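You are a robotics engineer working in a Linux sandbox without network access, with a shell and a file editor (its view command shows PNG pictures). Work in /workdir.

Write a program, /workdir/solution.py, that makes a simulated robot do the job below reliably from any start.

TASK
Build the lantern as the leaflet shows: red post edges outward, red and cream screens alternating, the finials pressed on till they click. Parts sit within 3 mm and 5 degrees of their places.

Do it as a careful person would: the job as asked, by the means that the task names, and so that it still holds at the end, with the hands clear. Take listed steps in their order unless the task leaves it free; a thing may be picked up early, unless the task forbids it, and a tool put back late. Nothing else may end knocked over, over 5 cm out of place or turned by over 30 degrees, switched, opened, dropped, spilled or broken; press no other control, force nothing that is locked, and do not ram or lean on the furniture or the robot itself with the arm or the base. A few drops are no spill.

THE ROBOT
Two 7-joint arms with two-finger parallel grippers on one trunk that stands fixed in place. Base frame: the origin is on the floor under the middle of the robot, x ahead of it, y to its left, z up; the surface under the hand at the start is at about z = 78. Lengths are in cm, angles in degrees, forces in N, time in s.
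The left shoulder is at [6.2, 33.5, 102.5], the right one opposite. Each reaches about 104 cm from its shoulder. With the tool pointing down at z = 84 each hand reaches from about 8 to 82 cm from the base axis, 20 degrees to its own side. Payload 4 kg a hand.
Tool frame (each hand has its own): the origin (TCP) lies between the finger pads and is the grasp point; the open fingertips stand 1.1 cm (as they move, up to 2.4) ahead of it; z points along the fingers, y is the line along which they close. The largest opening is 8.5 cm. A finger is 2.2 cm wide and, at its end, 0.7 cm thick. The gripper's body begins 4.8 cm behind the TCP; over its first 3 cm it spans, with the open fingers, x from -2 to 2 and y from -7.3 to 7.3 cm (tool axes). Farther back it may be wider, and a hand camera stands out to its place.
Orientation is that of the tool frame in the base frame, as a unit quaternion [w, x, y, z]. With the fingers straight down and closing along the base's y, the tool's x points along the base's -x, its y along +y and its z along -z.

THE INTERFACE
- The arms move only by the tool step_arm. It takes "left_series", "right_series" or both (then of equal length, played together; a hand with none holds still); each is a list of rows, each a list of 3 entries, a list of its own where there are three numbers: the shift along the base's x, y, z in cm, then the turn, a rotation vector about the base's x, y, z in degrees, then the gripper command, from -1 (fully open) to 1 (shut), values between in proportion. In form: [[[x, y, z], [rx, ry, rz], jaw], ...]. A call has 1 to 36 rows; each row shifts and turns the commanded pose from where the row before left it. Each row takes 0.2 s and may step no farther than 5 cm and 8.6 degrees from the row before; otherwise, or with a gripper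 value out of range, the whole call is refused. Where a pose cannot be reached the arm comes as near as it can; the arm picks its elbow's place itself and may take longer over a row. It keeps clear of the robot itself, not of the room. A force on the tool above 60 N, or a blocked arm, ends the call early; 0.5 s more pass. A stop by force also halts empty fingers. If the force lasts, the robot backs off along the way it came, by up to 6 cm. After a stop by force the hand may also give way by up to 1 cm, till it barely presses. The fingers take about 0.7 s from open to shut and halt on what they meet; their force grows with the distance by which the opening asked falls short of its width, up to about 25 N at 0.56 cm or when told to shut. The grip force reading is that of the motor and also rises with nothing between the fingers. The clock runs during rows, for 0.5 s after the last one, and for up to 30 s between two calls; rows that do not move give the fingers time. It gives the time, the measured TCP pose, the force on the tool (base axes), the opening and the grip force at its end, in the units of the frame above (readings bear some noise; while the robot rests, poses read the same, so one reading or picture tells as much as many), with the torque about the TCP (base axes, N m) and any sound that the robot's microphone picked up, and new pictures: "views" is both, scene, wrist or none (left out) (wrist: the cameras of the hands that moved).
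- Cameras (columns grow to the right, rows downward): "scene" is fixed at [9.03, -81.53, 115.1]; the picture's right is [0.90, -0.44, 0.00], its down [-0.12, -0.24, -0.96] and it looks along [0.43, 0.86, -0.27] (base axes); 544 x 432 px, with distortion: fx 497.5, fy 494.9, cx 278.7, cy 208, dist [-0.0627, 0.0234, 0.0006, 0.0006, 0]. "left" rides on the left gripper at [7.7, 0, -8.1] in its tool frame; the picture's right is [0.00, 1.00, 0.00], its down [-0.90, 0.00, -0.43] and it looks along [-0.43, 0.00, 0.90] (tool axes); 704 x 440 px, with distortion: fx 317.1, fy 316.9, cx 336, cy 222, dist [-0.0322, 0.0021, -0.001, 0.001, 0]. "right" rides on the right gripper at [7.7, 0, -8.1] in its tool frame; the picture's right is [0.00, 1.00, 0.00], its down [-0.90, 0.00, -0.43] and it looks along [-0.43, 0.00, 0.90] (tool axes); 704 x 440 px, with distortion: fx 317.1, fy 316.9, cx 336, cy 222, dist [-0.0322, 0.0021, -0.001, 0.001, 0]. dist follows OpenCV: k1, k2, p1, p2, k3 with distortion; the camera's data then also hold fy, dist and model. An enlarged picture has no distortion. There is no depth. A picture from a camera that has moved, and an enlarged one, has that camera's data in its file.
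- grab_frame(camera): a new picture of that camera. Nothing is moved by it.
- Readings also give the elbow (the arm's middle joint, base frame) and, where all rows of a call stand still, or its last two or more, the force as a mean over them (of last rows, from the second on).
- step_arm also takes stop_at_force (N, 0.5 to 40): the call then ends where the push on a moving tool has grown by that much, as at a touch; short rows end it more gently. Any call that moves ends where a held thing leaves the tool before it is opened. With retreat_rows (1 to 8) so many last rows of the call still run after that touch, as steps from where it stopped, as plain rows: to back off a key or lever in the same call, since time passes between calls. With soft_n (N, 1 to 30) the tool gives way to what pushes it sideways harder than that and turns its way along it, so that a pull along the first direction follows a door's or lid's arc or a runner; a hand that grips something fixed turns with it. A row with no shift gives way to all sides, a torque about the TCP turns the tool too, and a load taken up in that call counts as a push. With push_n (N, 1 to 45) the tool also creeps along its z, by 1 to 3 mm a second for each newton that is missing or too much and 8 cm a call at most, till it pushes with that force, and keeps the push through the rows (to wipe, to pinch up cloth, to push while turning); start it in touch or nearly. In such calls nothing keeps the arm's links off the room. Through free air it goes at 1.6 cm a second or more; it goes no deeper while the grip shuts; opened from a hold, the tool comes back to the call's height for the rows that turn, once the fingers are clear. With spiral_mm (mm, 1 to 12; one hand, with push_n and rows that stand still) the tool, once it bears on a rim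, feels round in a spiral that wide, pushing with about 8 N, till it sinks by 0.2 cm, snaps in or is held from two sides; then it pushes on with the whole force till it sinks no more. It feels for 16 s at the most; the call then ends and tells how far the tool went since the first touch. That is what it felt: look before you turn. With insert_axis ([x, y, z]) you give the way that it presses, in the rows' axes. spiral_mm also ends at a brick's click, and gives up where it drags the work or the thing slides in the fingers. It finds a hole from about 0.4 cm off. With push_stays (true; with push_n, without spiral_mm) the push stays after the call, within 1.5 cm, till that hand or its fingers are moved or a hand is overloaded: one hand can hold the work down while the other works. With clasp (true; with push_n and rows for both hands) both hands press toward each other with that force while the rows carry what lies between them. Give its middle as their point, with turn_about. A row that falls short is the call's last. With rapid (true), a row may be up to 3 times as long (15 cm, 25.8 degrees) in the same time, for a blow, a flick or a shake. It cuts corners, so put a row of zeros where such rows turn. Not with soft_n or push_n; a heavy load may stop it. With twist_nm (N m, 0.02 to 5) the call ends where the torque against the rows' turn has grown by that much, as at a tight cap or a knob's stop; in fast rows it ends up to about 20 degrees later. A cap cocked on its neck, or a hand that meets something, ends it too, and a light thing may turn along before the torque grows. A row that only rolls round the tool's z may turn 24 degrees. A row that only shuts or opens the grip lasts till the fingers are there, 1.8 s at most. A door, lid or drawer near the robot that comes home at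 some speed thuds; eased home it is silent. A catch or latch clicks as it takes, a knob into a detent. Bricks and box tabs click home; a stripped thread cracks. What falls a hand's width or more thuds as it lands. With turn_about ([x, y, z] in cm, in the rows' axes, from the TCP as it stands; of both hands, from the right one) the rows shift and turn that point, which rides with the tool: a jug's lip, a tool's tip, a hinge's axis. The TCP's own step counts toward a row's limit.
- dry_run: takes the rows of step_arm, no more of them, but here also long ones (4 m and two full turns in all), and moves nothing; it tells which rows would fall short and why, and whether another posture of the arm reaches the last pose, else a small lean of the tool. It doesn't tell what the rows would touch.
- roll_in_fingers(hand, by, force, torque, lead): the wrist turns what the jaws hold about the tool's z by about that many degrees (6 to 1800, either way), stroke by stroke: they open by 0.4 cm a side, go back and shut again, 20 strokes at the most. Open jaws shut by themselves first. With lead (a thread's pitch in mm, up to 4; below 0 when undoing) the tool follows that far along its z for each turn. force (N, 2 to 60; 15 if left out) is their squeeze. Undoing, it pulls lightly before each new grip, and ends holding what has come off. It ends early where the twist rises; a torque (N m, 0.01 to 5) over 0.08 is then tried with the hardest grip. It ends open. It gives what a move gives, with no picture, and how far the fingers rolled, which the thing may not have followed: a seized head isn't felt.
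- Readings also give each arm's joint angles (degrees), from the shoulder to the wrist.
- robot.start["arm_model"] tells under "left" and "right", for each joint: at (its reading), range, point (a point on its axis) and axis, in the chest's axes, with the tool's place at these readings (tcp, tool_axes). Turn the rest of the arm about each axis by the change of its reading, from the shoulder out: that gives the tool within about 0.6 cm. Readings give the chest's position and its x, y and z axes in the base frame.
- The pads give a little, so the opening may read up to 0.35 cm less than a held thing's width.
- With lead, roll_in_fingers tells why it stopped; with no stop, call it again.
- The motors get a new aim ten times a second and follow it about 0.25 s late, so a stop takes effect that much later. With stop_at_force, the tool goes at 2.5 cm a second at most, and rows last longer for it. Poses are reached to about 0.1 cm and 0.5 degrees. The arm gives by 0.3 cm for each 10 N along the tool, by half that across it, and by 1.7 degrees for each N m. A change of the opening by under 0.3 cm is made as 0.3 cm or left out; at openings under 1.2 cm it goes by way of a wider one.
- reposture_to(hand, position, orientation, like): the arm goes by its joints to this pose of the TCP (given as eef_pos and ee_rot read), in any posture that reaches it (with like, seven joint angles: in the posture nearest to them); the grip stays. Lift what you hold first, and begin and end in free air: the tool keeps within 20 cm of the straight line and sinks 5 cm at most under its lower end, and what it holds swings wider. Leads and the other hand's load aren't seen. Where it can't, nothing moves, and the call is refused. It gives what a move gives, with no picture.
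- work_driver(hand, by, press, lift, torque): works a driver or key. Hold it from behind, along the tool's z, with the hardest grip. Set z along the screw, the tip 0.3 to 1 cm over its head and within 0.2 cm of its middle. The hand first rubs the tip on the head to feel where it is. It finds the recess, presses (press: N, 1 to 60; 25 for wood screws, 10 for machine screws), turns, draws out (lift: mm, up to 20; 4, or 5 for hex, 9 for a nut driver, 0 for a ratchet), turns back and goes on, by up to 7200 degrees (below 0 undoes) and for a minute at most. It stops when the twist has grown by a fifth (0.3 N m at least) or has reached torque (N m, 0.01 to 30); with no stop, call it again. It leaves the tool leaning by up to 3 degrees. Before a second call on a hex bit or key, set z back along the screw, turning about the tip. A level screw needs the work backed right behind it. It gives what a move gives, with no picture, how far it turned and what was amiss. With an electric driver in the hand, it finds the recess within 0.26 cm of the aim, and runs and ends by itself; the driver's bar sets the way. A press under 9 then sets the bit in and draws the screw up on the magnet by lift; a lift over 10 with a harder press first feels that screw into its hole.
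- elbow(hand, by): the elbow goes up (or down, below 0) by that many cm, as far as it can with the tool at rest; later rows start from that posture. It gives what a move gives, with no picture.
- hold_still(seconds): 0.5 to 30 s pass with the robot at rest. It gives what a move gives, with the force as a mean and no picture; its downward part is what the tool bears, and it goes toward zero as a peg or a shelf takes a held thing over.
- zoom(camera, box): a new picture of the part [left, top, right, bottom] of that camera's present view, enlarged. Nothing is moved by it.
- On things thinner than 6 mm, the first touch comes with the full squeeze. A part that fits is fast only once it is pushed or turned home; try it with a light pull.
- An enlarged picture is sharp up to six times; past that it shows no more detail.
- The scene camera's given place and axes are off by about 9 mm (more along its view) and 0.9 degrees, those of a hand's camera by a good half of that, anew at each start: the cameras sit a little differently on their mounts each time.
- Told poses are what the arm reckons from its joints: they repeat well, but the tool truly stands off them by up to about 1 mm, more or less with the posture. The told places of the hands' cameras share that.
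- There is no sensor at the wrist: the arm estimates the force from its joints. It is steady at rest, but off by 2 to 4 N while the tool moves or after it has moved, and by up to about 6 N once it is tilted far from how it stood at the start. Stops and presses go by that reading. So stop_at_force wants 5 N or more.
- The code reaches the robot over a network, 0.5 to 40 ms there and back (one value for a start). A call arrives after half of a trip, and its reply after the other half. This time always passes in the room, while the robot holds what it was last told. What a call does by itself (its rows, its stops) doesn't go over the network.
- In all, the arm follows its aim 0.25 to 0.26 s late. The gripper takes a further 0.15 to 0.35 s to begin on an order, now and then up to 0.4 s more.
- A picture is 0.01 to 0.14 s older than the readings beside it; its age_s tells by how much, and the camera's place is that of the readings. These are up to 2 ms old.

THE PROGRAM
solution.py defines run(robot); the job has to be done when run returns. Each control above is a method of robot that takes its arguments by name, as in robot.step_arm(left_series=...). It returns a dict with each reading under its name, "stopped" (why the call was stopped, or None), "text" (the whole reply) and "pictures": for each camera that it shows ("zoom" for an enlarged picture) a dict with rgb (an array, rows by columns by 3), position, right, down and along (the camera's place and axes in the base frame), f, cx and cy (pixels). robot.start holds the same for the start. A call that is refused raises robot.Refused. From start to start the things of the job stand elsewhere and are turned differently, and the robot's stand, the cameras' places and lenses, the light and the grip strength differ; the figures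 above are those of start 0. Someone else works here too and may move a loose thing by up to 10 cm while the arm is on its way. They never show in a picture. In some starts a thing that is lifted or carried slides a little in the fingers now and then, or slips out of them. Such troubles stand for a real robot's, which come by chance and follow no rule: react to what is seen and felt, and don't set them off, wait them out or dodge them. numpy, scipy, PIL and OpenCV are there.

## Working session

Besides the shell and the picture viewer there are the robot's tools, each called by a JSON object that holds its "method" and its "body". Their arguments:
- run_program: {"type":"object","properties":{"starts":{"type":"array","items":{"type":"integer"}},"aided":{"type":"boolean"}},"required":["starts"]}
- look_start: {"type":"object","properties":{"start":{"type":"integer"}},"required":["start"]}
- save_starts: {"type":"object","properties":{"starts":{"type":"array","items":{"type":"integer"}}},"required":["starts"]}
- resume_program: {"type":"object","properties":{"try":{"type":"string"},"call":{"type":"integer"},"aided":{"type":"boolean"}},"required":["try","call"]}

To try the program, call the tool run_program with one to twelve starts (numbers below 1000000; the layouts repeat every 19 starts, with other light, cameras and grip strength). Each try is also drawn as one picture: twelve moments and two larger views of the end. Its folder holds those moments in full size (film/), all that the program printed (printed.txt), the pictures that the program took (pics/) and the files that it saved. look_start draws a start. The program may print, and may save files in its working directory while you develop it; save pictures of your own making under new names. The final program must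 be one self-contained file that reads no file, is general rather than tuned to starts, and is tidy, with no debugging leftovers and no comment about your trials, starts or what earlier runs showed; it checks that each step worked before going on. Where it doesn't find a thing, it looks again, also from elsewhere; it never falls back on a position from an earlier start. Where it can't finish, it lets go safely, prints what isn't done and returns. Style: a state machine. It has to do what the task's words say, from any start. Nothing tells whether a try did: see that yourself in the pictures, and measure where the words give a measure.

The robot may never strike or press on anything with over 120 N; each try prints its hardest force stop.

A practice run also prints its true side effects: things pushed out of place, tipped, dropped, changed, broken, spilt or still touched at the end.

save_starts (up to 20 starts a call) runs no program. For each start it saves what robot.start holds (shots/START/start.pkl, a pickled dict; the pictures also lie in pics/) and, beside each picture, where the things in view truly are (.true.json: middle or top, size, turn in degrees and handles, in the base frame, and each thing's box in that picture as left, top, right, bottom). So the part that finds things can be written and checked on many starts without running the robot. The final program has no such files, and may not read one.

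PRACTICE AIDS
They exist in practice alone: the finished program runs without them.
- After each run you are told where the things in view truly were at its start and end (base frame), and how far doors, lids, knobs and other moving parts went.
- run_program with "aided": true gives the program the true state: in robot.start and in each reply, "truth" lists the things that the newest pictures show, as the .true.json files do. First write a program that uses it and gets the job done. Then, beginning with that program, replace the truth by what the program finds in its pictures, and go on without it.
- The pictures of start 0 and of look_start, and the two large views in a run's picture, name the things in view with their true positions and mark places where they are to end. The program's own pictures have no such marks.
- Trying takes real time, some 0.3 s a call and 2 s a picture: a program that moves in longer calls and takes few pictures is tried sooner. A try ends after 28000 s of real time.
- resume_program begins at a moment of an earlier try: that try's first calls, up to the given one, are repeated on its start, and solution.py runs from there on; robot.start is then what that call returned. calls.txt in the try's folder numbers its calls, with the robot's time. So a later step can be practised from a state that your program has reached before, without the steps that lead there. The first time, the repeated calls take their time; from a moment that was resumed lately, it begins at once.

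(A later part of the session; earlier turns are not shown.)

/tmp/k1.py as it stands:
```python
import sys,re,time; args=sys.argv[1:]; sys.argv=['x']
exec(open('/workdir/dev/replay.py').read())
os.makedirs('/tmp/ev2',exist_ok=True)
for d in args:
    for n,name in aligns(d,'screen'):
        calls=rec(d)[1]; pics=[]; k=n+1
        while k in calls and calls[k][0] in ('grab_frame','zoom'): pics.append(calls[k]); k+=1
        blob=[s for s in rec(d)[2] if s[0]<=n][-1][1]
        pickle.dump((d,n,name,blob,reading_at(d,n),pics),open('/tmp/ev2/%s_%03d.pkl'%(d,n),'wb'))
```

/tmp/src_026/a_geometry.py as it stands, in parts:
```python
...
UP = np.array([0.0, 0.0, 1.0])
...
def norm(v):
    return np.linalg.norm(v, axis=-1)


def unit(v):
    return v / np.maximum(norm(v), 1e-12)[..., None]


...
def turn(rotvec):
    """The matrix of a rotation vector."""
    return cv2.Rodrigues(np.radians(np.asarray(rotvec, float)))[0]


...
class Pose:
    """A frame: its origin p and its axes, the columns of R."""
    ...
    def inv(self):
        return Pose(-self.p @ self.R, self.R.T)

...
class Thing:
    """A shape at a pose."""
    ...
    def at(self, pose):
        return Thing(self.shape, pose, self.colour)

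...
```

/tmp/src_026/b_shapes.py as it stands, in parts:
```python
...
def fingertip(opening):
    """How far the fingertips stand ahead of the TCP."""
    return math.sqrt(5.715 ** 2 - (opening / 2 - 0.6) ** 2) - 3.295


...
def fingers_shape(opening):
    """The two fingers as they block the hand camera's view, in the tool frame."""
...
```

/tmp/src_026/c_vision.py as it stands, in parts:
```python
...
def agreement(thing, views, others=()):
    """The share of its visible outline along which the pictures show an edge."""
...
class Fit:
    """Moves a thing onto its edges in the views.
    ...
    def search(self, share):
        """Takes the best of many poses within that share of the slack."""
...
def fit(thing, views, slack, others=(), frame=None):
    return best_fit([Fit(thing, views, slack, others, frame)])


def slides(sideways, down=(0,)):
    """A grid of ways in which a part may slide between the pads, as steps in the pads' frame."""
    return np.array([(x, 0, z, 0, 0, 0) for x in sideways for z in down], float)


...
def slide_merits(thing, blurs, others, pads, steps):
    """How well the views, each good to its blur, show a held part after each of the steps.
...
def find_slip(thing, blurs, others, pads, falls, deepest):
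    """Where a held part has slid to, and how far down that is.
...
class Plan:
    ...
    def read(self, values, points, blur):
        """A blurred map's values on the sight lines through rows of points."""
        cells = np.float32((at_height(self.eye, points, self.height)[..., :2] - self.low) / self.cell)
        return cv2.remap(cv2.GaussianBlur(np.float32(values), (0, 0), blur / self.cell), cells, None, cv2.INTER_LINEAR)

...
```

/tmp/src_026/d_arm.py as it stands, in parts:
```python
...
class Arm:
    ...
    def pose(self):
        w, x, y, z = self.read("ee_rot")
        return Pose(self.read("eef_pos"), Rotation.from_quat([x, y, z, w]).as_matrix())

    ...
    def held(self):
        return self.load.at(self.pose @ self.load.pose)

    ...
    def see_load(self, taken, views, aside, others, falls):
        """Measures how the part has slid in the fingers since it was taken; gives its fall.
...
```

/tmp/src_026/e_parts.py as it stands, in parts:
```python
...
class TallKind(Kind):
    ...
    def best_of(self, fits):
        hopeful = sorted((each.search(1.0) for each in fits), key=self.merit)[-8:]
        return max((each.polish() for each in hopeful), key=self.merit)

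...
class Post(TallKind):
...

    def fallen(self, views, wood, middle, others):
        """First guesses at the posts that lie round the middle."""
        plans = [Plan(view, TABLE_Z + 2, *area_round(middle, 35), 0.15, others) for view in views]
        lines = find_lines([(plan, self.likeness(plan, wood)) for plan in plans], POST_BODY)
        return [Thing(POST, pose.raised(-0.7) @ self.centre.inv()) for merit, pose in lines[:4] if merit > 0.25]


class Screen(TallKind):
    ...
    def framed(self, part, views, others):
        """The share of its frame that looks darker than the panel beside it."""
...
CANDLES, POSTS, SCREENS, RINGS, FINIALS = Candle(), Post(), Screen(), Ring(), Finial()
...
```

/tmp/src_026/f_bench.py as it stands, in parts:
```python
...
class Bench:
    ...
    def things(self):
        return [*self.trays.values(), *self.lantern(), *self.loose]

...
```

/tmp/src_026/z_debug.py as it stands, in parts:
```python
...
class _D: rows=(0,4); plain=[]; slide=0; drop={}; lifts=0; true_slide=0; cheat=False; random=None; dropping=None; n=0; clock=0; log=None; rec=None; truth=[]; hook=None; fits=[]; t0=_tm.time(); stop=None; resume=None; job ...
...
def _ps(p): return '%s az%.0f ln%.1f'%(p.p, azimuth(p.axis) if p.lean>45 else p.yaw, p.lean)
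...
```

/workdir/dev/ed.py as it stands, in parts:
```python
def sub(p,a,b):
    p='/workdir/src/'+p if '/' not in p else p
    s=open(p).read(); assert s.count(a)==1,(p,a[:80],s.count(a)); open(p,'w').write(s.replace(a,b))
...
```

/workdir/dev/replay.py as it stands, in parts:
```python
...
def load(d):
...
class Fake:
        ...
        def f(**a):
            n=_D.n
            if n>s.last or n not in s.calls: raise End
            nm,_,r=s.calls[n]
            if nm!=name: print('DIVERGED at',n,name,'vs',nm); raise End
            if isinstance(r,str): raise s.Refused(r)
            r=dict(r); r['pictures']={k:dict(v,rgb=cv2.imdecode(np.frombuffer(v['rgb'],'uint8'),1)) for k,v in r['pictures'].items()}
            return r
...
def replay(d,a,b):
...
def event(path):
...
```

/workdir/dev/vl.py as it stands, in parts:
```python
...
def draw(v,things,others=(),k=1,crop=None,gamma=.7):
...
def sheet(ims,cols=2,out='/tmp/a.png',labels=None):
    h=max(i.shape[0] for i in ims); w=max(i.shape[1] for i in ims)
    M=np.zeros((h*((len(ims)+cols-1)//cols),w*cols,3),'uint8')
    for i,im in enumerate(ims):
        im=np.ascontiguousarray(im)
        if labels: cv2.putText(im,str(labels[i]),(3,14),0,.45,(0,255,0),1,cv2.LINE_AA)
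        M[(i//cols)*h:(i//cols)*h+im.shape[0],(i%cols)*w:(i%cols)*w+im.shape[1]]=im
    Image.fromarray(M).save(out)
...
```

```bash
cd /workdir && ls /tmp/ev2 | sed 's/_[0-9]*.pkl//' | uniq -c; cat > /tmp/k2.py <<'EOF'
import sys,re,time; args=sys.argv[1:]; sys.argv=['x']
exec(open('/workdir/dev/replay.py').read())
def wide(held,views,others,closing):
    centre=held.pose@SCREENS.centre
    frames=[centre@Pose([0,y,-z],turn([a,0,0])) for y in np.arange(-4.5,4.6,1.5) for z in np.arange(0,4.6,1.5) for a in range(-48,49,12)]
    fits=[Fit(held.at(f@SCREENS.centre.inv()),views,(0.02,0.5,0.5,4,0.1,0.1),others,f) for f in frames]
    best=SCREENS.best_of(fits)
    return best
for p in sorted(sum([glob.glob('/tmp/ev2/'+a) for a in args],[])):
    job,own,aside=event(p); arm=job.arm
    if not aside: continue
    taken=job.taken.at(arm.pose@job.taken.pose); others=job.bench.things()+[Thing(fingers_shape(arm.width),arm.pose)]
    _D.hook=None
    arm.see_load(job.taken,own,aside,job.bench.things(),job.falls); held=arm.held
    T=[a for v in own+aside for a in (v.truth or []) if 'screen' in a['name']]; tr=min(T,key=lambda a:norm(np.array(a['centre'])-taken.middle))
    slant=unit(aside[0].eye-held.middle)@held.pose.R[:,0]
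    std=fit(held,aside,(0.1,0.1,0.1,0.3,0.3,0.3),others)
    t=time.time(); b=wide(taken,aside,others,None); t=time.time()-t
    print(os.path.basename(p)[:-4],'slant %.2f'%slant,'true tilt',tr.get('tilt'),'| std err',held.middle-tr['centre'],'own %.2f aside %.2f fr %.2f'%(agreement(held,own,others),std[1],SCREENS.framed(held,aside,others)),'| wide err',b.thing.middle-tr['centre'],'lean %.0f sc %.2f fr %.2f own %.2f t%.1f'%(b.thing.pose.lean,b.score,SCREENS.framed(b.thing,aside,others),agreement(b.thing,own,others),t),flush=True)
EOF
(OMP_NUM_THREADS=1 timeout 500 python3 /tmp/k2.py '027_start68_[23]*' '027_start68_4[0-4]*' > /tmp/o1.txt 2>&1 &  OMP_NUM_THREADS=1 timeout 500 python3 /tmp/k2.py '021_start25_[234]*' > /tmp/o2.txt 2>&1; wait); cat /tmp/o1.txt /tmp/o2.txt
```

```text
     19 021_start25
      1 022_start21_0058_candle.pkl
      1 022_start21_0081_post.pkl
      1 022_start21_0102_post.pkl
      1 022_start21_0123_post.pkl
      1 022_start21_0144_post.pkl
      1 022_start21_0165_post.pkl
      1 022_start21_0186_post.pkl
      1 022_start21_0209_screen.pkl
      1 022_start21_0232_screen.pkl
      1 022_start21_0253_screen.pkl
      1 022_start21_0274_screen.pkl
      1 022_start21_0296_screen.pkl
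      1 022_start21_0317_screen.pkl
      1 022_start21_0340_ring.pkl
      1 022_start21_0362_finial.pkl
      1 022_start21_0381_finial.pkl
      1 022_start21_0400_finial.pkl
      1 022_start21_0421_finial.pkl
      1 022_start21_0453_finial.pkl
      1 022_start21_0485_finial.pkl
      1 022_start23_0058_candle.pkl
      1 022_start23_0080_post.pkl
      1 022_start23_0101_post.pkl
      1 022_start23_0122_post.pkl
      1 022_start23_0143_post.pkl
      1 022_start23_0164_post.pkl
      1 022_start23_0185_post.pkl
      1 022_start23_0208_screen.pkl
      1 022_start23_0218_screen.pkl
      1 022_start23_0239_screen.pkl
      1 022_start23_0260_screen.pkl
      1 022_start23_0269_screen.pkl
      1 022_start23_0278_screen.pkl
      1 022_start23_0299_screen.pkl
      1 022_start23_0321_screen.pkl
      1 022_start23_0343_screen.pkl
      1 022_start23_0366_ring.pkl
      1 022_start23_0388_finial.pkl
      1 022_start23_0435_finial.pkl
      1 022_start23_0467_finial.pkl
      1 022_start23_0500_finial.pkl
      1 022_start23_0551_finial.pkl
      1 022_start23_0584_finial.pkl
      1 022_start25_0073_candle.pkl
      1 022_start25_0096_post.pkl
      1 022_start25_0118_post.pkl
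      1 022_start25_0140_post.pkl
      1 022_start25_0161_post.pkl
      1 022_start25_0182_post.pkl
      1 022_start25_0203_post.pkl
      1 022_start25_0226_screen.pkl
      1 022_start25_0236_screen.pkl
      1 022_start25_0257_screen.pkl
      1 022_start25_0278_screen.pkl
      1 022_start25_0299_screen.pkl
      1 022_start25_0321_screen.pkl
      1 022_start25_0343_screen.pkl
      1 022_start25_0366_ring.pkl
      1 022_start25_0387_finial.pkl
      1 022_start25_0406_finial.pkl
      1 022_start25_0425_finial.pkl
      1 022_start25_0446_finial.pkl
      1 022_start25_0478_finial.pkl
      1 022_start25_0519_finial.pkl
      1 022_start30_0058_candle.pkl
      1 022_start30_0081_post.pkl
      1 022_start30_0103_post.pkl
      1 022_start30_0124_post.pkl
      1 022_start30_0146_post.pkl
      1 022_start30_0167_post.pkl
      1 022_start30_0188_post.pkl
      1 022_start30_0211_screen.pkl
      1 022_start30_0233_screen.pkl
      1 022_start30_0254_screen.pkl
      1 022_start30_0275_screen.pkl
      1 022_start30_0296_screen.pkl
      1 022_start30_0317_screen.pkl
      1 022_start30_0340_ring.pkl
      1 022_start30_0362_finial.pkl
      1 022_start30_0381_finial.pkl
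      1 022_start30_0405_finial.pkl
      1 022_start30_0428_finial.pkl
      1 022_start30_0447_finial.pkl
      1 022_start30_0479_finial.pkl
      1 022_start31_0059_candle.pkl
      1 022_start31_0082_post.pkl
      1 022_start31_0103_post.pkl
      1 022_start31_0124_post.pkl
      1 022_start31_0145_post.pkl
      1 022_start31_0166_post.pkl
      1 022_start31_0187_post.pkl
      1 022_start31_0210_screen.pkl
      1 022_start31_0233_screen.pkl
      1 022_start31_0242_screen.pkl
      1 022_start31_0263_screen.pkl
      1 022_start31_0272_screen.pkl
      1 022_start31_0281_screen.pkl
      1 022_start31_0290_screen.pkl
      1 022_start31_0311_screen.pkl
      1 022_start31_0320_screen.pkl
      1 022_start31_0329_screen.pkl
      1 022_start31_0338_screen.pkl
      1 022_start31_0431_screen.pkl
      1 022_start31_0440_screen.pkl
      1 022_start31_0449_screen.pkl
      1 022_start31_0458_screen.pkl
      1 022_start31_0507_screen.pkl
      1 022_start31_0530_ring.pkl
      1 022_start31_0552_finial.pkl
      1 022_start31_0571_finial.pkl
      1 022_start31_0603_finial.pkl
      1 022_start31_0635_finial.pkl
      1 022_start31_0667_finial.pkl
      1 022_start31_0707_finial.pkl
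      1 022_start32_0096_candle.pkl
      1 022_start32_0119_post.pkl
      1 022_start32_0141_post.pkl
      1 022_start32_0162_post.pkl
      1 022_start32_0184_post.pkl
      1 022_start32_0205_post.pkl
      1 022_start32_0227_post.pkl
      1 022_start32_0250_screen.pkl
      1 022_start32_0273_screen.pkl
      1 022_start32_0295_screen.pkl
      1 022_start32_0316_screen.pkl
      1 022_start32_0338_screen.pkl
      1 022_start32_0360_screen.pkl
      1 022_start32_0369_screen.pkl
      1 022_start32_0393_ring.pkl
      1 022_start32_0415_finial.pkl
      1 022_start32_0434_finial.pkl
      1 022_start32_0453_finial.pkl
      1 022_start32_0485_finial.pkl
      1 022_start32_0517_finial.pkl
      1 022_start32_0549_finial.pkl
      1 022_start33_0059_candle.pkl
      1 022_start33_0082_post.pkl
      1 022_start33_0104_post.pkl
      1 022_start33_0125_post.pkl
      1 022_start33_0146_post.pkl
      1 022_start33_0167_post.pkl
      1 022_start33_0188_post.pkl
      1 022_start33_0211_screen.pkl
      1 022_start33_0234_screen.pkl
      1 022_start33_0255_screen.pkl
      1 022_start33_0276_screen.pkl
      1 022_start33_0298_screen.pkl
      1 022_start33_0320_screen.pkl
      1 022_start33_0343_ring.pkl
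      1 022_start33_0367_finial.pkl
      1 022_start33_0399_finial.pkl
      1 022_start33_0431_finial.pkl
      1 022_start33_0463_finial.pkl
      1 022_start33_0495_finial.pkl
      1 022_start33_0535_finial.pkl
      1 022_start34_0073_candle.pkl
      1 022_start34_0096_post.pkl
      1 022_start34_0118_post.pkl
      1 022_start34_0140_post.pkl
      1 022_start34_0162_post.pkl
      1 022_start34_0183_post.pkl
      1 022_start34_0204_post.pkl
      1 022_start34_0227_screen.pkl
      1 022_start34_0250_screen.pkl
      1 022_start34_0259_screen.pkl
      1 022_start34_0280_screen.pkl
      1 022_start34_0289_screen.pkl
      1 022_start34_0310_screen.pkl
      1 022_start34_0332_screen.pkl
      1 022_start34_0354_screen.pkl
      1 022_start34_0378_ring.pkl
      1 022_start34_0400_finial.pkl
      1 022_start34_0427_finial.pkl
      1 022_start34_0446_finial.pkl
      1 022_start34_0479_finial.pkl
      1 022_start34_0512_finial.pkl
      1 022_start34_0546_finial.pkl
      1 022_start35_0059_candle.pkl
      1 022_start35_0069_candle.pkl
      1 022_start35_0078_candle.pkl
      1 022_start35_0087_candle.pkl
      1 022_start35_0214_post.pkl
      1 022_start35_0236_post.pkl
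      1 022_start35_0257_post.pkl
      1 022_start35_0278_post.pkl
      1 022_start35_0299_post.pkl
      1 022_start35_0320_post.pkl
      1 022_start35_0330_post.pkl
      1 022_start35_0340_post.pkl
      1 022_start35_0350_post.pkl
      1 022_start36_0066_candle.pkl
      1 022_start36_0088_post.pkl
      1 022_start36_0097_post.pkl
      1 022_start36_0119_post.pkl
      1 022_start36_0141_post.pkl
      1 022_start36_0162_post.pkl
      1 022_start36_0183_post.pkl
      1 022_start36_0204_post.pkl
      1 022_start36_0227_screen.pkl
      1 022_start36_0249_screen.pkl
      1 022_start36_0258_screen.pkl
      1 022_start36_0267_screen.pkl
      1 022_start36_0276_screen.pkl
      1 022_start36_0325_screen.pkl
      1 022_start36_0346_screen.pkl
      1 022_start36_0367_screen.pkl
      1 022_start36_0376_screen.pkl
      1 022_start36_0385_screen.pkl
      1 022_start36_0394_screen.pkl
      1 022_start36_0425_screen.pkl
      1 022_start36_0448_ring.pkl
      1 022_start36_0470_finial.pkl
      1 022_start36_0489_finial.pkl
      1 022_start36_0523_finial.pkl
      1 022_start36_0555_finial.pkl
      1 022_start36_0587_finial.pkl
      1 022_start36_0619_finial.pkl
     16 022_start36
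      1 022_start37_0059_candle.pkl
      1 022_start37_0082_post.pkl
      1 022_start37_0103_post.pkl
      1 022_start37_0124_post.pkl
      1 022_start37_0145_post.pkl
      1 022_start37_0166_post.pkl
      1 022_start37_0187_post.pkl
      1 022_start37_0210_screen.pkl
      1 022_start37_0220_screen.pkl
      1 022_start37_0242_screen.pkl
      1 022_start37_0264_screen.pkl
      1 022_start37_0285_screen.pkl
      1 022_start37_0306_screen.pkl
      1 022_start37_0315_screen.pkl
      1 022_start37_0336_screen.pkl
      1 022_start37_0356_ring.pkl
      1 022_start37_0378_finial.pkl
      1 022_start37_0399_finial.pkl
      1 022_start37_0431_finial.pkl
      1 022_start37_0463_finial.pkl
      1 022_start37_0495_finial.pkl
      1 022_start37_0527_finial.pkl
      1 022_start38_0058_candle.pkl
      1 022_start38_0080_post.pkl
      1 022_start38_0102_post.pkl
      1 022_start38_0123_post.pkl
      1 022_start38_0145_post.pkl
      1 022_start38_0166_post.pkl
      1 022_start38_0187_post.pkl
      1 022_start38_0210_screen.pkl
      1 022_start38_0232_screen.pkl
      1 022_start38_0253_screen.pkl
      1 022_start38_0274_screen.pkl
      1 022_start38_0296_screen.pkl
      1 022_start38_0318_screen.pkl
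      1 022_start38_0327_screen.pkl
      1 022_start38_0350_ring.pkl
      1 022_start38_0379_finial.pkl
      1 022_start38_0398_finial.pkl
      1 022_start38_0430_finial.pkl
      1 022_start38_0462_finial.pkl
      1 022_start38_0508_finial.pkl
      1 022_start38_0516_finial.pkl
      1 022_start38_0524_finial.pkl
      1 022_start38_0532_finial.pkl
      1 022_start38_0599_finial.pkl
      7 027_start56
      6 027_start61
      7 027_start62
      6 027_start63
      7 027_start64
      6 027_start65
      7 027_start66
      6 027_start67
     28 027_start68
      9 027_start69
      6 027_start70
      6 027_start71
027_start68_208 slant 0.23 true tilt 0 | std err [-0.06 -0.01 -0.01] own 0.88 aside 0.79 fr 0.74 | wide err [ 0.11 -0.19 -0.06] lean 2 sc 0.74 fr 0.70 own 0.74 t4.5
027_start68_230 slant -1.00 true tilt 0 | std err [-0.14  0.06 -0.01] own 0.87 aside 0.85 fr 0.97 | wide err [0.09 0.06 0.04] lean 0 sc 0.87 fr 0.97 own 0.54 t4.6
027_start68_251 slant -0.42 true tilt 0 | std err [-0.12  0.01  0.3 ] own 0.81 aside 0.84 fr 0.41 | wide err [-0.01  0.24  0.08] lean 1 sc 0.80 fr 0.94 own 0.63 t4.6
027_start68_272 slant -0.66 true tilt 20 | std err [-0.77 -2.18 -2.8 ] own 0.35 aside 0.19 fr 0.14 | wide err [0.01 0.13 0.04] lean 20 sc 0.73 fr 0.97 own 0.61 t4.4
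027_start68_283 slant -0.67 true tilt 7 | std err [-0.99 -2.7  -2.67] own 0.39 aside 0.19 fr 0.14 | wide err [-0.    0.12  0.03] lean 7 sc 0.88 fr 0.97 own 0.55 t4.4
027_start68_292 slant -0.67 true tilt 7 | std err [-1.02 -2.13 -2.31] own 0.35 aside 0.17 fr 0.11 | wide err [ 0.02  0.16 -0.01] lean 7 sc 0.87 fr 0.97 own 0.53 t4.3
027_start68_301 slant -0.66 true tilt 5 | std err [-1.06 -2.29 -2.31] own 0.24 aside 0.15 fr 0.19 | wide err [-0.02  0.12 -0.55] lean 5 sc 0.71 fr 0.56 own 0.43 t4.3
027_start68_310 slant -0.67 true tilt 5 | std err [-1.12 -2.27 -2.31] own 0.29 aside 0.17 fr 0.14 | wide err [-0.05  0.13 -0.05] lean 5 sc 0.86 fr 0.97 own 0.54 t4.3
027_start68_319 slant -0.67 true tilt 1 | std err [-0.98 -2.06 -2.15] own 0.25 aside 0.16 fr 0.13 | wide err [-0.02  0.13  0.05] lean 2 sc 0.83 fr 0.97 own 0.50 t4.6
027_start68_328 slant 0.70 true tilt 1 | std err [ 0.94  2.22 -2.15] own 0.41 aside 0.19 fr 0.08 | wide err [ 0.    0.15 -0.02] lean 1 sc 0.78 fr 0.97 own 0.73 t4.5
027_start68_337 slant 0.70 true tilt 2 | std err [ 1.16  2.83 -2.12] own 0.40 aside 0.20 fr 0.14 | wide err [-0.01  0.17 -0.03] lean 2 sc 0.76 fr 0.97 own 0.73 t4.5
027_start68_346 slant 0.70 true tilt 1 | std err [ 1.25  3.   -2.06] own 0.35 aside 0.22 fr 0.22 | wide err [0.02 0.22 0.03] lean 1 sc 0.76 fr 0.97 own 0.62 t4.5
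027_start68_355 slant 0.70 true tilt 2 | std err [ 1.16  2.88 -2.11] own 0.41 aside 0.21 fr 0.22 | wide err [-0.04  0.17 -0.04] lean 2 sc 0.78 fr 0.97 own 0.68 t4.5
027_start68_366 slant 0.70 true tilt 11 | std err [ 1.07  3.43 -5.37] own 0.15 aside 0.22 fr 0.12 | wide err [-0.01  0.16 -0.02] lean 11 sc 0.71 fr 0.97 own 0.36 t4.4
027_start68_377 slant 0.70 true tilt 18 | std err [ 1.33  4.15 -3.3 ] own 0.20 aside 0.21 fr 0.32 | wide err [0.03 0.23 0.02] lean 18 sc 0.66 fr 0.97 own 0.27 t4.4
027_start68_388 slant 0.68 true tilt 51 | std err [ 1.49  3.82 -5.83] own 0.20 aside 0.19 fr 0.22 | wide err [-0.09 -0.04 -3.5 ] lean 39 sc 0.36 fr 0.50 own 0.57 t4.5
027_start68_399 slant 0.74 true tilt 51 | std err [ 1.69  3.6  -5.78] own 0.18 aside 0.21 fr 0.16 | wide err [-0.19 -0.18 -3.43] lean 39 sc 0.40 fr 0.55 own 0.44 t4.4
027_start68_410 slant 0.74 true tilt 51 | std err [ 1.73  3.65 -2.08] own 0.54 aside 0.19 fr 0.12 | wide err [-0.15 -0.12 -3.44] lean 39 sc 0.41 fr 0.55 own 0.50 t4.3
027_start68_421 slant 0.74 true tilt 51 | std err [ 1.71  3.67 -2.06] own 0.24 aside 0.22 fr 0.17 | wide err [ 0.4   1.1  -1.15] lean 50 sc 0.46 fr 0.42 own 0.41 t4.2
027_start68_434 slant 0.78 true tilt 46 | std err [ 2.11  3.54 -1.68] own 0.17 aside 0.24 fr 0.17 | wide err [-0.61 -0.96 -1.26] lean 46 sc 0.45 fr 0.69 own 0.58 t4.0
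027_start68_447 slant 0.78 true tilt 52 | std err [ 2.02  3.54 -1.85] own 0.48 aside 0.18 fr 0.14 | wide err [-0.2  -0.2  -3.29] lean 39 sc 0.32 fr 0.60 own 0.44 t4.2
021_start25_299 slant -0.40 true tilt 1 | std err [0.11 0.16 0.01] own 0.58 aside 0.85 fr 0.59 | wide err [-0.04 -0.    0.03] lean 1 sc 0.72 fr 0.92 own 0.30 t4.1
021_start25_309 slant -0.42 true tilt 2 | std err [-0.06  0.07  0.05] own 0.37 aside 0.77 fr 0.89 | wide err [-0.05 -0.    0.09] lean 2 sc 0.69 fr 0.97 own 0.35 t4.1
021_start25_318 slant -0.41 true tilt 1 | std err [-0.16 -0.15 -0.03] own 0.41 aside 0.86 fr 0.41 | wide err [-0.04 -0.02  0.  ] lean 1 sc 0.80 fr 0.89 own 0.19 t4.1
021_start25_328 slant -0.42 true tilt 1 | std err [ 0.16 -0.24 -0.01] own 0.56 aside 0.77 fr 0.97 | wide err [-0.01  0.03  0.02] lean 1 sc 0.78 fr 0.83 own 0.27 t4.1
021_start25_337 slant -0.42 true tilt 0 | std err [ 0.17  0.04 -0.08] own 0.66 aside 0.90 fr 0.51 | wide err [ 0.   -0.11 -0.01] lean 1 sc 0.95 fr 0.94 own 0.12 t4.1
021_start25_346 slant -0.41 true tilt 0 | std err [ 0.19 -0.06 -0.15] own 0.64 aside 0.84 fr 0.65 | wide err [ 0.04 -0.14  0.02] lean 1 sc 0.87 fr 0.97 own 0.22 t4.0
021_start25_355 slant 0.43 true tilt 1 | std err [-0.05 -0.51  0.02] own 0.81 aside 0.81 fr 0.38 | wide err [ 0.11 -0.32  0.06] lean 1 sc 0.71 fr 0.97 own 0.04 t4.1
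021_start25_364 slant 0.42 true tilt 2 | std err [-0.08  0.15 -0.09] own 0.73 aside 0.83 fr 0.89 | wide err [ 0.09 -0.25  0.02] lean 2 sc 0.84 fr 0.95 own 0.20 t4.1
021_start25_373 slant 0.41 true tilt 10 | std err [-0.28  1.06  0.41] own 0.41 aside 0.34 fr 0.51 | wide err [-0.25  0.48  0.47] lean 3 sc 0.66 fr 0.86 own 0.31 t4.0
021_start25_382 slant 0.42 true tilt 10 | std err [-0.18  1.17  0.05] own 0.38 aside 0.28 fr 0.14 | wide err [-0.19  0.45  0.25] lean 4 sc 0.63 fr 0.84 own 0.32 t4.2
021_start25_391 slant 0.43 true tilt 10 | std err [-0.24  1.2   0.17] own 0.47 aside 0.31 fr 0.24 | wide err [-0.24  0.53  0.51] lean 4 sc 0.64 fr 0.86 own 0.29 t4.2
021_start25_400 slant 0.41 true tilt 18 | std err [-0.35  1.45 -0.19] own 0.33 aside 0.27 fr 0.33 | wide err [-0.35  0.85  0.99] lean 10 sc 0.65 fr 0.75 own 0.31 t4.3
021_start25_409 slant 0.42 true tilt 18 | std err [-0.11  2.12 -0.1 ] own 0.39 aside 0.22 fr 0.11 | wide err [-0.29  0.58  0.47] lean 12 sc 0.66 fr 0.86 own 0.31 t4.3
021_start25_418 slant 0.44 true tilt 19 | std err [-0.07  2.52  0.08] own 0.40 aside 0.22 fr 0.19 | wide err [-0.27  0.69  1.04] lean 13 sc 0.67 fr 0.69 own 0.30 t4.4
021_start25_427 slant 0.42 true tilt 19 | std err [-0.03  2.24 -0.46] own 0.43 aside 0.22 fr 0.21 | wide err [-0.19  0.5   0.46] lean 14 sc 0.66 fr 0.89 own 0.36 t4.3
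021_start25_436 slant 0.42 true tilt 19 | std err [-0.06  2.24 -0.36] own 0.41 aside 0.25 fr 0.21 | wide err [-0.2   0.45  0.24] lean 13 sc 0.67 fr 0.83 own 0.35 t4.2
021_start25_445 slant 0.43 true tilt 24 | std err [-0.37  2.74  1.18] own 0.51 aside 0.23 fr 0.06 | wide err [-0.33  0.95  1.17] lean 17 sc 0.66 fr 0.80 own 0.31 t4.3
021_start25_454 slant 0.41 true tilt 24 | std err [-0.13  2.67  1.17] own 0.41 aside 0.25 fr 0.08 | wide err [-0.29  0.96  1.22] lean 17 sc 0.66 fr 0.74 own 0.31 t4.3
021_start25_464 slant -0.40 true tilt 24 | std err [ 0.34 -2.51  1.49] own 0.28 aside 0.30 fr 0.14 | wide err [ 0.41 -1.15  0.23] lean 16 sc 0.54 fr 0.79 own 0.36 t4.2
```

```bash
cd /workdir && python3 - <<'EOF'
exec(open('/workdir/dev/ed.py').read())
sub('e_parts.py','''    def fallen(self, views, wood, middle, others):
        """First guesses at the screens whose panels show whole in one of the views."""''','''    def fit_hanging(self, part, views, others):
        """A held screen as it may have slid and swung in its own plane, and its agreement."""
        def fits(start, steps, slack):
            frames = [start.pose @ self.centre @ Pose([0, y, z], turn([angle, 0, 0])) for y, z, angle in steps]
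            return [Fit(part.at(frame @ self.centre.inv()), views, slack, others, frame) for frame in frames]

        far = itertools.product(np.linspace(-4.5, 4.5, 7), np.linspace(-4.5, 1.5, 5), range(-48, 49, 12))
        rough = self.best_of(fits(part, far, (0.02, 0.5, 0.5, 4, 0.1, 0.1)))
        near = itertools.product((0, -0.6, 0.6), (0, -0.6, 0.6), (0, -5, 5))
        best = self.best_of(fits(rough.thing, near, (0.06, 0.2, 0.2, 1.5, 0.3, 0.3)))
        return best.thing, best.score * (self.framed(best.thing, views, others) > 0.6)

    def fallen(self, views, wood, middle, others):
        """First guesses at the screens whose panels show whole in one of the views."""''')
EOF
cat > /tmp/k2.py <<'EOF'
import sys,re,time; args=sys.argv[1:]; sys.argv=['x']
exec(open('/workdir/dev/replay.py').read())
for p in sorted(sum([glob.glob('/tmp/ev2/'+a) for a in args],[])):
    job,own,aside=event(p); arm=job.arm
    if not aside: continue
    taken=job.taken.at(arm.pose@job.taken.pose); others=job.bench.things()+[Thing(fingers_shape(arm.width),arm.pose)]
    arm.see_load(job.taken,own,aside,job.bench.things(),job.falls); held=arm.held
    T=[a for v in own+aside for a in (v.truth or []) if 'screen' in a['name']]
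    if not T: continue
    tr=min(T,key=lambda a:norm(np.array(a['centre'])-taken.middle))
    slant=unit(aside[0].eye-held.middle)@held.pose.R[:,0]
    std=fit(held,aside,(0.1,0.1,0.1,0.3,0.3,0.3),others)
    out='%s sl %.2f tilt %s | std %.2f ag %.2f'%(os.path.basename(p)[:-4],abs(slant),tr.get('tilt'),norm(held.middle-tr['centre']),std[1])
    if os.environ.get('W'):
        b,s=SCREENS.fit_hanging(taken,aside,others); out+=' | wide %.2f lean %.0f sc %.2f'%(norm(b.middle-tr['centre']),b.pose.lean,s)
    print(out,flush=True)
EOF
(W=1 OMP_NUM_THREADS=1 timeout 500 python3 /tmp/k2.py '027_start68_2[78]*' '027_start68_30*' '027_start68_3[6-9]*' '027_start68_4[0-4]*' '021_start25_3[5-9]*' '021_start25_4*' > /tmp/o1.txt 2>&1 &  OMP_NUM_THREADS=1 timeout 500 python3 /tmp/k2.py '027_start[57]*' '027_start6[0-79]*' '022_start36_???.pkl' > /tmp/o2.txt 2>&1; wait); cat /tmp/o1.txt; sort -k10 -n /tmp/o2.txt | head -14; wc -l /tmp/o2.txt; awk '{print $3}' /tmp/o2.txt | sort -n | awk '{a[NR]=$1} END{print a[1],a[int(NR/10)],a[int(NR/4)],a[int(NR/2)]}'
```

```text
021_start25_355 sl 0.43 tilt 1 | std 0.52 ag 0.81 | wide 0.23 lean 1 sc 0.87
021_start25_364 sl 0.42 tilt 2 | std 0.19 ag 0.83 | wide 0.17 lean 1 sc 0.89
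021_start25_373 sl 0.41 tilt 10 | std 1.17 ag 0.34 | wide 0.58 lean 3 sc 0.69
021_start25_382 sl 0.42 tilt 10 | std 1.19 ag 0.28 | wide 0.54 lean 4 sc 0.66
021_start25_391 sl 0.43 tilt 10 | std 1.23 ag 0.31 | wide 0.91 lean 3 sc 0.67
021_start25_400 sl 0.41 tilt 18 | std 1.50 ag 0.27 | wide 1.21 lean 10 sc 0.66
021_start25_409 sl 0.42 tilt 18 | std 2.12 ag 0.22 | wide 0.80 lean 12 sc 0.67
021_start25_418 sl 0.44 tilt 19 | std 2.53 ag 0.22 | wide 0.79 lean 12 sc 0.66
021_start25_427 sl 0.42 tilt 19 | std 2.28 ag 0.22 | wide 0.55 lean 14 sc 0.67
021_start25_436 sl 0.42 tilt 19 | std 2.27 ag 0.25 | wide 0.60 lean 15 sc 0.67
021_start25_445 sl 0.43 tilt 24 | std 3.01 ag 0.23 | wide 0.96 lean 17 sc 0.68
021_start25_454 sl 0.41 tilt 24 | std 2.92 ag 0.25 | wide 1.12 lean 16 sc 0.67
021_start25_464 sl 0.40 tilt 24 | std 2.94 ag 0.30 | wide 1.21 lean 16 sc 0.57
027_start68_272 sl 0.66 tilt 20 | std 3.63 ag 0.19 | wide 0.13 lean 20 sc 0.73
027_start68_283 sl 0.67 tilt 7 | std 3.92 ag 0.19 | wide 0.13 lean 7 sc 0.88
027_start68_301 sl 0.66 tilt 5 | std 3.42 ag 0.15 | wide 0.16 lean 5 sc 0.88
027_start68_366 sl 0.70 tilt 11 | std 6.46 ag 0.22 | wide 0.16 lean 11 sc 0.73
027_start68_377 sl 0.70 tilt 18 | std 5.47 ag 0.21 | wide 0.23 lean 19 sc 0.68
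027_start68_388 sl 0.68 tilt 51 | std 7.13 ag 0.19 | wide 0.24 lean 51 sc 0.69
027_start68_399 sl 0.74 tilt 51 | std 7.02 ag 0.21 | wide 0.10 lean 50 sc 0.66
027_start68_410 sl 0.74 tilt 51 | std 4.55 ag 0.19 | wide 0.18 lean 51 sc 0.66
027_start68_421 sl 0.74 tilt 51 | std 4.55 ag 0.22 | wide 0.21 lean 50 sc 0.69
027_start68_434 sl 0.78 tilt 46 | std 4.45 ag 0.24 | wide 0.22 lean 47 sc 0.66
027_start68_447 sl 0.78 tilt 52 | std 4.48 ag 0.18 | wide 0.13 lean 52 sc 0.63
027_start67_313 sl 0.89 tilt 0 | std 0.05 ag 0.41
027_start67_226 sl 0.18 tilt 0 | std 0.20 ag 0.51
027_start69_345 sl 0.75 tilt 0 | std 0.54 ag 0.52
027_start67_270 sl 0.89 tilt 0 | std 0.14 ag 0.54
027_start69_327 sl 0.76 tilt 0 | std 0.69 ag 0.56
027_start67_291 sl 0.78 tilt 0 | std 0.21 ag 0.57
027_start62_328 sl 0.68 tilt 0 | std 1.03 ag 0.64
027_start67_335 sl 0.18 tilt 0 | std 0.13 ag 0.65
027_start56_316 sl 0.19 tilt 0 | std 0.21 ag 0.69
027_start56_325 sl 0.20 tilt 0 | std 0.27 ag 0.69
027_start69_253 sl 0.09 tilt 0 | std 0.15 ag 0.70
027_start66_310 sl 0.98 tilt 0 | std 0.55 ag 0.71
027_start63_329 sl 0.07 tilt 0 | std 0.57 ag 0.72
022_start36_385 sl 0.95 tilt 0 | std 0.12 ag 0.74
89 /tmp/o2.txt
0.01 0.14 0.35 0.76
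```

```bash
cd /workdir && cat > /tmp/k3.py <<'EOF'
import sys,re,time; args=sys.argv[1:]; sys.argv=['x']
exec(open('/workdir/dev/replay.py').read())
ims=[];lab=[]
for p in sorted(sum([glob.glob('/tmp/ev2/'+a) for a in args],[])):
    job,own,aside=event(p); arm=job.arm
    taken=job.taken.at(arm.pose@job.taken.pose); others=job.bench.things()+[Thing(fingers_shape(arm.width),arm.pose)]
    b,s=SCREENS.fit_hanging(taken,aside,others); ims.append(draw(aside[0],[b],others)); lab.append(os.path.basename(p)+' %.2f'%s); print(lab[-1],_ps(b.pose),b.middle,arm.pose.p)
sheet(ims,2,labels=lab)
EOF
rm -f /tmp/a.png; python3 /tmp/k3.py '021_start25_409*' '021_start25_373*' '027_start67_313*' '027_start69_345*'
```

```text
021_start25_373.pkl 0.69 [56.46 -6.53 99.18] az180 ln3.1 [ 56.44  -6.21 105.07] [ 56.32  -5.29 112.49]
021_start25_409.pkl 0.67 [55.95 -7.64 99.5 ] az180 ln12.0 [ 56.01  -6.42 105.27] [ 56.08  -4.9  112.67]
027_start67_313.pkl 0.77 [ 55.59  -9.2  100.12] az-45 ln0.6 [ 55.56  -9.25 106.01] [ 55.82  -9.05 109.4 ]
027_start69_345.pkl 0.86 [ 40.64  -8.11 100.27] az59 ln0.6 [ 40.7   -8.13 106.17] [ 40.65  -8.1  109.5 ]
```

View /tmp/a.png

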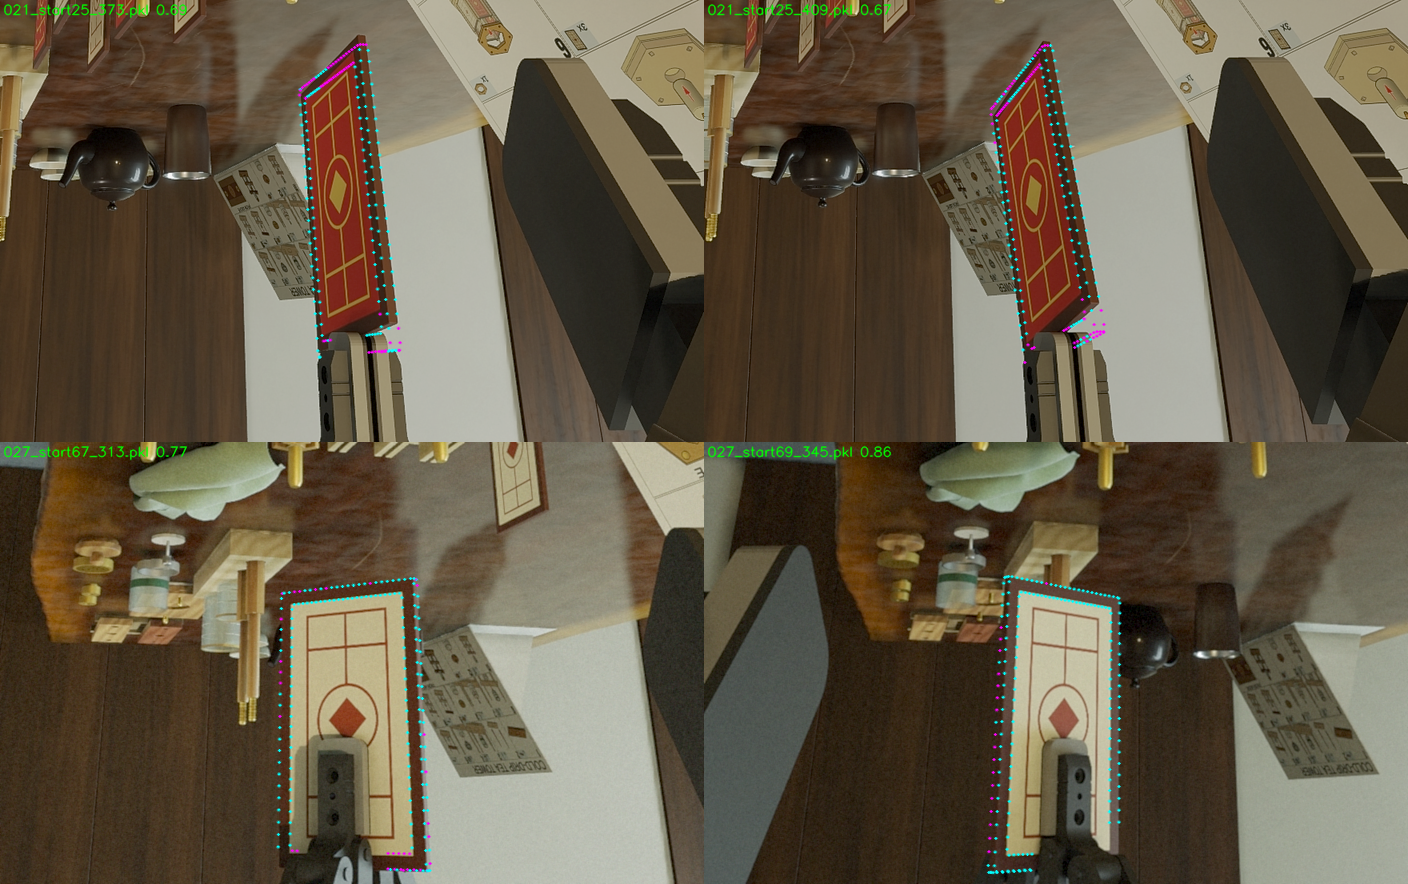

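```bash
cd /workdir && grep -n "see_load\|MISS" runs/027_start69/log.txt | grep -A1 SCREEN | cut -c1-220 | tail -12; sed -n 130,214p src/d_arm.py
```

```text
390:      see_load [0.85] ('SCREEN [ 45.37  -8.07 100.19] az-60 ln0.2 ERR[-0.13 -0.09 -0.01] tyaw-151.0 ttilt0', 'fall 0.00', 'slid', array([-0.09, -0.01, -0.02]), array([ 0.06,  0.01, -0.55]))
426:      see_load [0.89] ('SCREEN [ 35.98  -2.55 100.18] az-0 ln0.1 ERR[-0.03 -0.14 -0.02] tyaw-91.0 ttilt0', 'fall 0.00', 'slid', array([-0.07, -0.01, -0.02]), array([-0.04,  0.01, -0.42]))
462:      see_load [0.89] ('SCREEN [ 49.91  -2.71 100.2 ] az0 ln0.1 ERR[-0.   -0.11  0.  ] tyaw-90.0 ttilt0', 'fall 0.00', 'slid', array([-0.07, -0.01, -0.02]), array([ 0.04,  0.01, -0.47]))
499:      see_load [0.88] ('SCREEN [ 38.44   3.99 100.19] az-60 ln0.3 ERR[-0.15 -0.04 -0.01] tyaw-151.0 ttilt0', 'fall 0.00', 'slid', array([-0.14,  0.01, -0.  ]), array([ 0.07,  0.  , -0.65]))
509:      withdraw [] MISS 1 sunk 0.00 falls {np.float64(-0.02): np.float64(0.0)}
516:      see_load [0.9] ('SCREEN [ 38.48   4.13 100.3 ] az-61 ln0.2 ERR[-0.11 -0.09  0.  ] tyaw-151.0 ttilt0', 'fall -0.02', 'slid', array([-0.14, -0.02, -0.03]), array([ 0.1 ,  0.01, -0.54]))
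553:      see_load [0.64] ('SCREEN [ 40.08  -7.61 100.14] az60 ln0.4 ERR[-0.56  0.4   0.04] tyaw-31.0 ttilt0', 'fall 0.00', 'slid', array([ 0.52,  0.02, -0.02]), array([-0.04,  0.  , -0.5 ]))
563:      withdraw [] MISS 1 sunk 0.00 falls {np.float64(2.1): 0.1, np.float64(0.1): np.float64(0.01)}
570:      see_load [0.72] ('SCREEN [ 40.58  -8.06 100.07] az59 ln0.5 ERR[-0.36  0.24 -0.13] tyaw-31.0 ttilt1', 'fall 0.10', 'slid', array([0.25, 0.01, 0.09]), array([-0.15, -0.  , -0.29]))
580:      withdraw [] MISS 2 sunk 0.10 falls {np.float64(2.08): 0.1, np.float64(0.08): np.float64(0.0)}
587:      see_load [0.71] ('SCREEN [ 40.36  -7.91 100.23] az59 ln0.4 ERR[-0.41  0.27 -0.07] tyaw-31.0 ttilt0', 'fall 0.08', 'slid', array([0.28, 0.01, 0.07]), array([-0.13, -0.  , -0.27]))
619:      see_load [0.73] ('RING [43.04 -1.62 95.86] az29 ln0.2 ERR[ 0.05 -0.02  0.06] tyaw-91.0 ttilt0', 'fall 0.00', 'slid', array([-0.05, -0.02,  0.  ]), array([ 0.11,  0.  , -0.28]))
            return [Thing(HAND, pose.backed(8.5)), Thing(fingers_shape(self.width), pose)]
        return [Thing(HAND, pose)]

    # kinematics

    def joints(self, poses):
        """The joint angles with the elbow on top, and the wrist's distance from the shoulder."""
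        def angle(a, b, about):
            return np.degrees(np.arctan2((np.cross(a, b) * about).sum(-1), (a * b).sum(-1)))

        axes = np.array([pose.R for pose in poses])
        fingers = axes[:, :, 2]
        to_wrist = np.array([pose.p for pose in poses]) - WRIST * fingers - self.shoulder
        line, span = unit(to_wrist), np.clip(norm(to_wrist), 12, 73.4)[:, None]
        hinge = unit(np.cross(UP, line))
        foot = (UPPER_ARM ** 2 - FOREARM ** 2 + span ** 2) / (2 * span)
        upper = unit(foot * line + np.sqrt(UPPER_ARM ** 2 - foot ** 2) * np.cross(line, hinge))
        fore = unit(span * line - UPPER_ARM * upper)
        bend = unit(np.cross(fore, fingers))
        angles = np.column_stack([-np.degrees(np.arctan2(line[:, 1], line[:, 0])), angle(UP, upper, hinge),
                                  0 * line[:, 0], angle(upper, fore, hinge), angle(hinge, bend, fore),
                                  angle(fore, fingers, bend), angle(bend, -axes[:, :, 1], fingers)])
        angles[:, ::2] *= self.sign
        return angles, norm(to_wrist)

    def strain(self, poses, moving=False):
        """0 for easy poses, 1 at the edge of what the arm can do.  A way is followed from
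        the present joint angles on, so that no wrist joint is wound past its end."""
        angles, span = self.joints(poses)
        rolls = angles[:, [4, 6]]
        if moving:
            rolls = np.unwrap(rolls, period=360, axis=0)
            rolls += 360 * np.round((np.array(self.read("joint angles"))[[4, 6]] - rolls[0]) / 360)
        wrists = np.array([pose.p - WRIST * pose.axis for pose in poses])
        apart = norm(wrists[:, :2] - self.shoulder[:2] * [1, -1])
        shares = [(APART + 6 - apart) / 6, (NEAREST + 5 - span) / 5, (span - FARTHEST + 7) / 7,
                  (np.abs(rolls[:, 0]) - 115) / 40, (45 - angles[:, 5]) / 25, (angles[:, 5] - 104) / 11,
                  (np.abs(rolls[:, 1]) - 125) / 70]
        return np.maximum(np.max(shares, axis=0), 0)

    def within_reach(self, pose):
        """The pose, leaned outward if it is too far or shifted outward if it is too near."""
        to_wrist = pose.p - WRIST * pose.axis - self.shoulder
        if norm(to_wrist) > FARTHEST - 1:
            outward = pose.p - self.shoulder
            cosine = (outward @ outward + WRIST ** 2 - (FARTHEST - 1) ** 2) / (2 * norm(outward) * WRIST)
            lean = angle_between(pose.axis, outward) - math.degrees(math.acos(min(cosine, 1)))
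            return pose.turned(turn(unit(np.cross(pose.axis, outward)) * lean), pose.p)
        level = norm(to_wrist[:2])
        least = math.sqrt(max((NEAREST + 2) ** 2 - to_wrist[2] ** 2, 15 ** 2))
        return pose.shifted(np.r_[to_wrist[:2], 0] / level * max(least - level, 0))

    # motion

    def rows(self, start, poses):
        """Rows through the poses, as finely as the arm takes them, and the pose where they end."""
        rows, jaw = [], float(np.clip(1 - 2 * self.gap / OPEN, -1, 1))
        for pose in poses:
            shift, spin = (pose.p - start.p).round(2), rotvec_of(pose.R @ start.R.T).round(1)
            start = Pose(start.p + shift, turn(spin) @ start.R)
            rows.append([shift.tolist(), spin.tolist(), jaw])
        return rows, start

    def follow(self, poses, **options):
        """Goes through the poses, a row each; tells whether something stopped it."""
        if norm(poses[0].p - self.aim.p) > ROW_SHIFT or poses[0].angle_to(self.aim) > ROW_TURN:
            poses = paced(self.aim, poses[:1]) + poses[1:]
        for first in range(0, len(poses), ROWS):
            rows, end = self.rows(self.aim, poses[first:first + ROWS])
            held = self.load and self.held
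            stopped = self.rig.call("step_arm", **{f"{self.side}_series": rows}, **options)["stopped"]
            far, pressing = norm(end.p - self.pose.p) > 0.25, norm(self.read("wrist_force")) > 3
            self.aim = blend(self.pose, end)[0](0 if stopped else 0.85 if not far else 1 if pressing else 0.5)
            self.check_load(held, "left the tool" in str(stopped))
            if stopped:
                return True
        return False

    def check_load(self, held, gone=False):
        if self.load and (gone or self.read("opening") < min(0.6 * self.width, 0.4)):
            self.dropped, self.load = held, None
            raise Setback("the part slipped out of the fingers")

    def arrive(self, rows):
        goal = rows[-1]
```

```bash
cd /workdir && ls /tmp/ev2/ | grep -v "candle\|post\|ring\|finial" | wc -l; python3 /tmp/k1.py $(cd runs; ls -d 023_*) ; cat > /tmp/k4.py <<'EOF'
import sys,re,time; args=sys.argv[1:]; sys.argv=['x']
exec(open('/workdir/dev/replay.py').read())
ps=[p for p in sorted(glob.glob('/tmp/ev2/*')) if not re.search('candle|post|ring|finial|027_start68_(27|28|29|3|4|5)|021_start25_(3[7-9]|4)',p)]
out=[]
for p in ps[int(args[0])::2]:
    try: job,own,aside=event(p)
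    except Exception as e: continue
    arm=job.arm
    if not aside or job.grasp is None or not job.grasp.direct: continue
    taken=job.taken.at(arm.pose@job.taken.pose); others=job.bench.things()+[Thing(fingers_shape(arm.width),arm.pose)]
    T=[a for v in own+aside for a in (v.truth or []) if 'screen' in a['name']]
    if not T: continue
    tr=min(T,key=lambda a:norm(np.array(a['centre'])-taken.middle))
    closing=arm.pose.R[:,1]; level=unit(np.cross(UP,closing))
    pads=Pose(arm.pose@[0,0,fingertip(arm.width)-1],np.column_stack([level,closing,np.cross(level,closing)]))
    blurs={**dict.fromkeys(own,0.06),**dict.fromkeys(aside,0.13)}
    held,fall=find_slip(taken,blurs,others,pads,job.falls,job.grasp.sag)
    d=(np.array(tr['centre'])-held.middle)@pads.R
    if norm(d)>3: continue
    steps=slides(np.arange(-0.95,0.96,0.05))
    m=[slide_merits(held,dict.fromkeys(own,0.06),others,pads,steps)]+[slide_merits(held,dict.fromkeys(aside,b),others,pads,steps) for b in (0.13,0.2,0.3)]
    out.append((os.path.basename(p),d,fall,abs(unit(aside[0].eye-held.middle)@closing),np.array(m)))
pickle.dump(out,open('/tmp/k4_%s.pkl'%args[0],'wb'))
EOF
(OMP_NUM_THREADS=1 timeout 550 python3 /tmp/k4.py 0 &  OMP_NUM_THREADS=1 timeout 550 python3 /tmp/k4.py 1; wait); cat > /tmp/k5.py <<'EOF'
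import pickle,numpy as np
E=pickle.load(open('/tmp/k4_0.pkl','rb'))+pickle.load(open('/tmp/k4_1.pkl','rb')); x=np.arange(-0.95,0.96,0.05)
odd=0.1*(1-np.exp(-0.5*(x/0.14)**2))+0.1*x**2
print(len(E))
for name,f in dict(own=lambda m:m[0],b13=lambda m:m[0]+m[1],b20=lambda m:m[0]+m[2],b30=lambda m:m[0]+m[3],h20=lambda m:m[0]+.5*m[2],h30=lambda m:m[0]+.5*m[3]).items():
    e=np.array([x[np.argmax(f(m)-odd)]-d[0] for n,d,fall,sl,m in E if fall<0.7])
    print(name,len(e),'mean %.2f'%e.mean(),np.percentile(abs(e),[50,90,97]).round(2),'>0.25:',(abs(e)>.25).sum(),'>0.35:',(abs(e)>.35).sum(),[(E_[0][:-4],round(v,2)) for E_,v in zip([q for q in E if q[2]<.7],e) if abs(v)>.35])
EOF
python3 /tmp/k5.py
```

```text
228
271
own 256 mean -0.07 [0.08 0.19 0.25] >0.25: 7 >0.35: 4 [('027_start69_327', np.float64(0.67)), ('027_start69_345', np.float64(0.51)), ('023_start42_228', np.float64(-0.36)), ('027_start69_336', np.float64(0.43))]
b13 256 mean -0.07 [0.08 0.17 0.21] >0.25: 2 >0.35: 1 [('023_start42_228', np.float64(-0.36))]
b20 256 mean -0.07 [0.08 0.17 0.21] >0.25: 2 >0.35: 1 [('023_start42_228', np.float64(-0.36))]
b30 256 mean -0.07 [0.08 0.18 0.23] >0.25: 4 >0.35: 2 [('023_start42_228', np.float64(-0.36)), ('027_start69_336', np.float64(0.43))]
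h20 256 mean -0.07 [0.08 0.18 0.23] >0.25: 5 >0.35: 3 [('027_start69_327', np.float64(0.67)), ('023_start42_228', np.float64(-0.36)), ('027_start69_336', np.float64(0.43))]
h30 256 mean -0.07 [0.08 0.18 0.24] >0.25: 6 >0.35: 4 [('027_start69_327', np.float64(0.67)), ('027_start69_345', np.float64(0.46)), ('023_start42_228', np.float64(-0.36)), ('027_start69_336', np.float64(0.43))]
```

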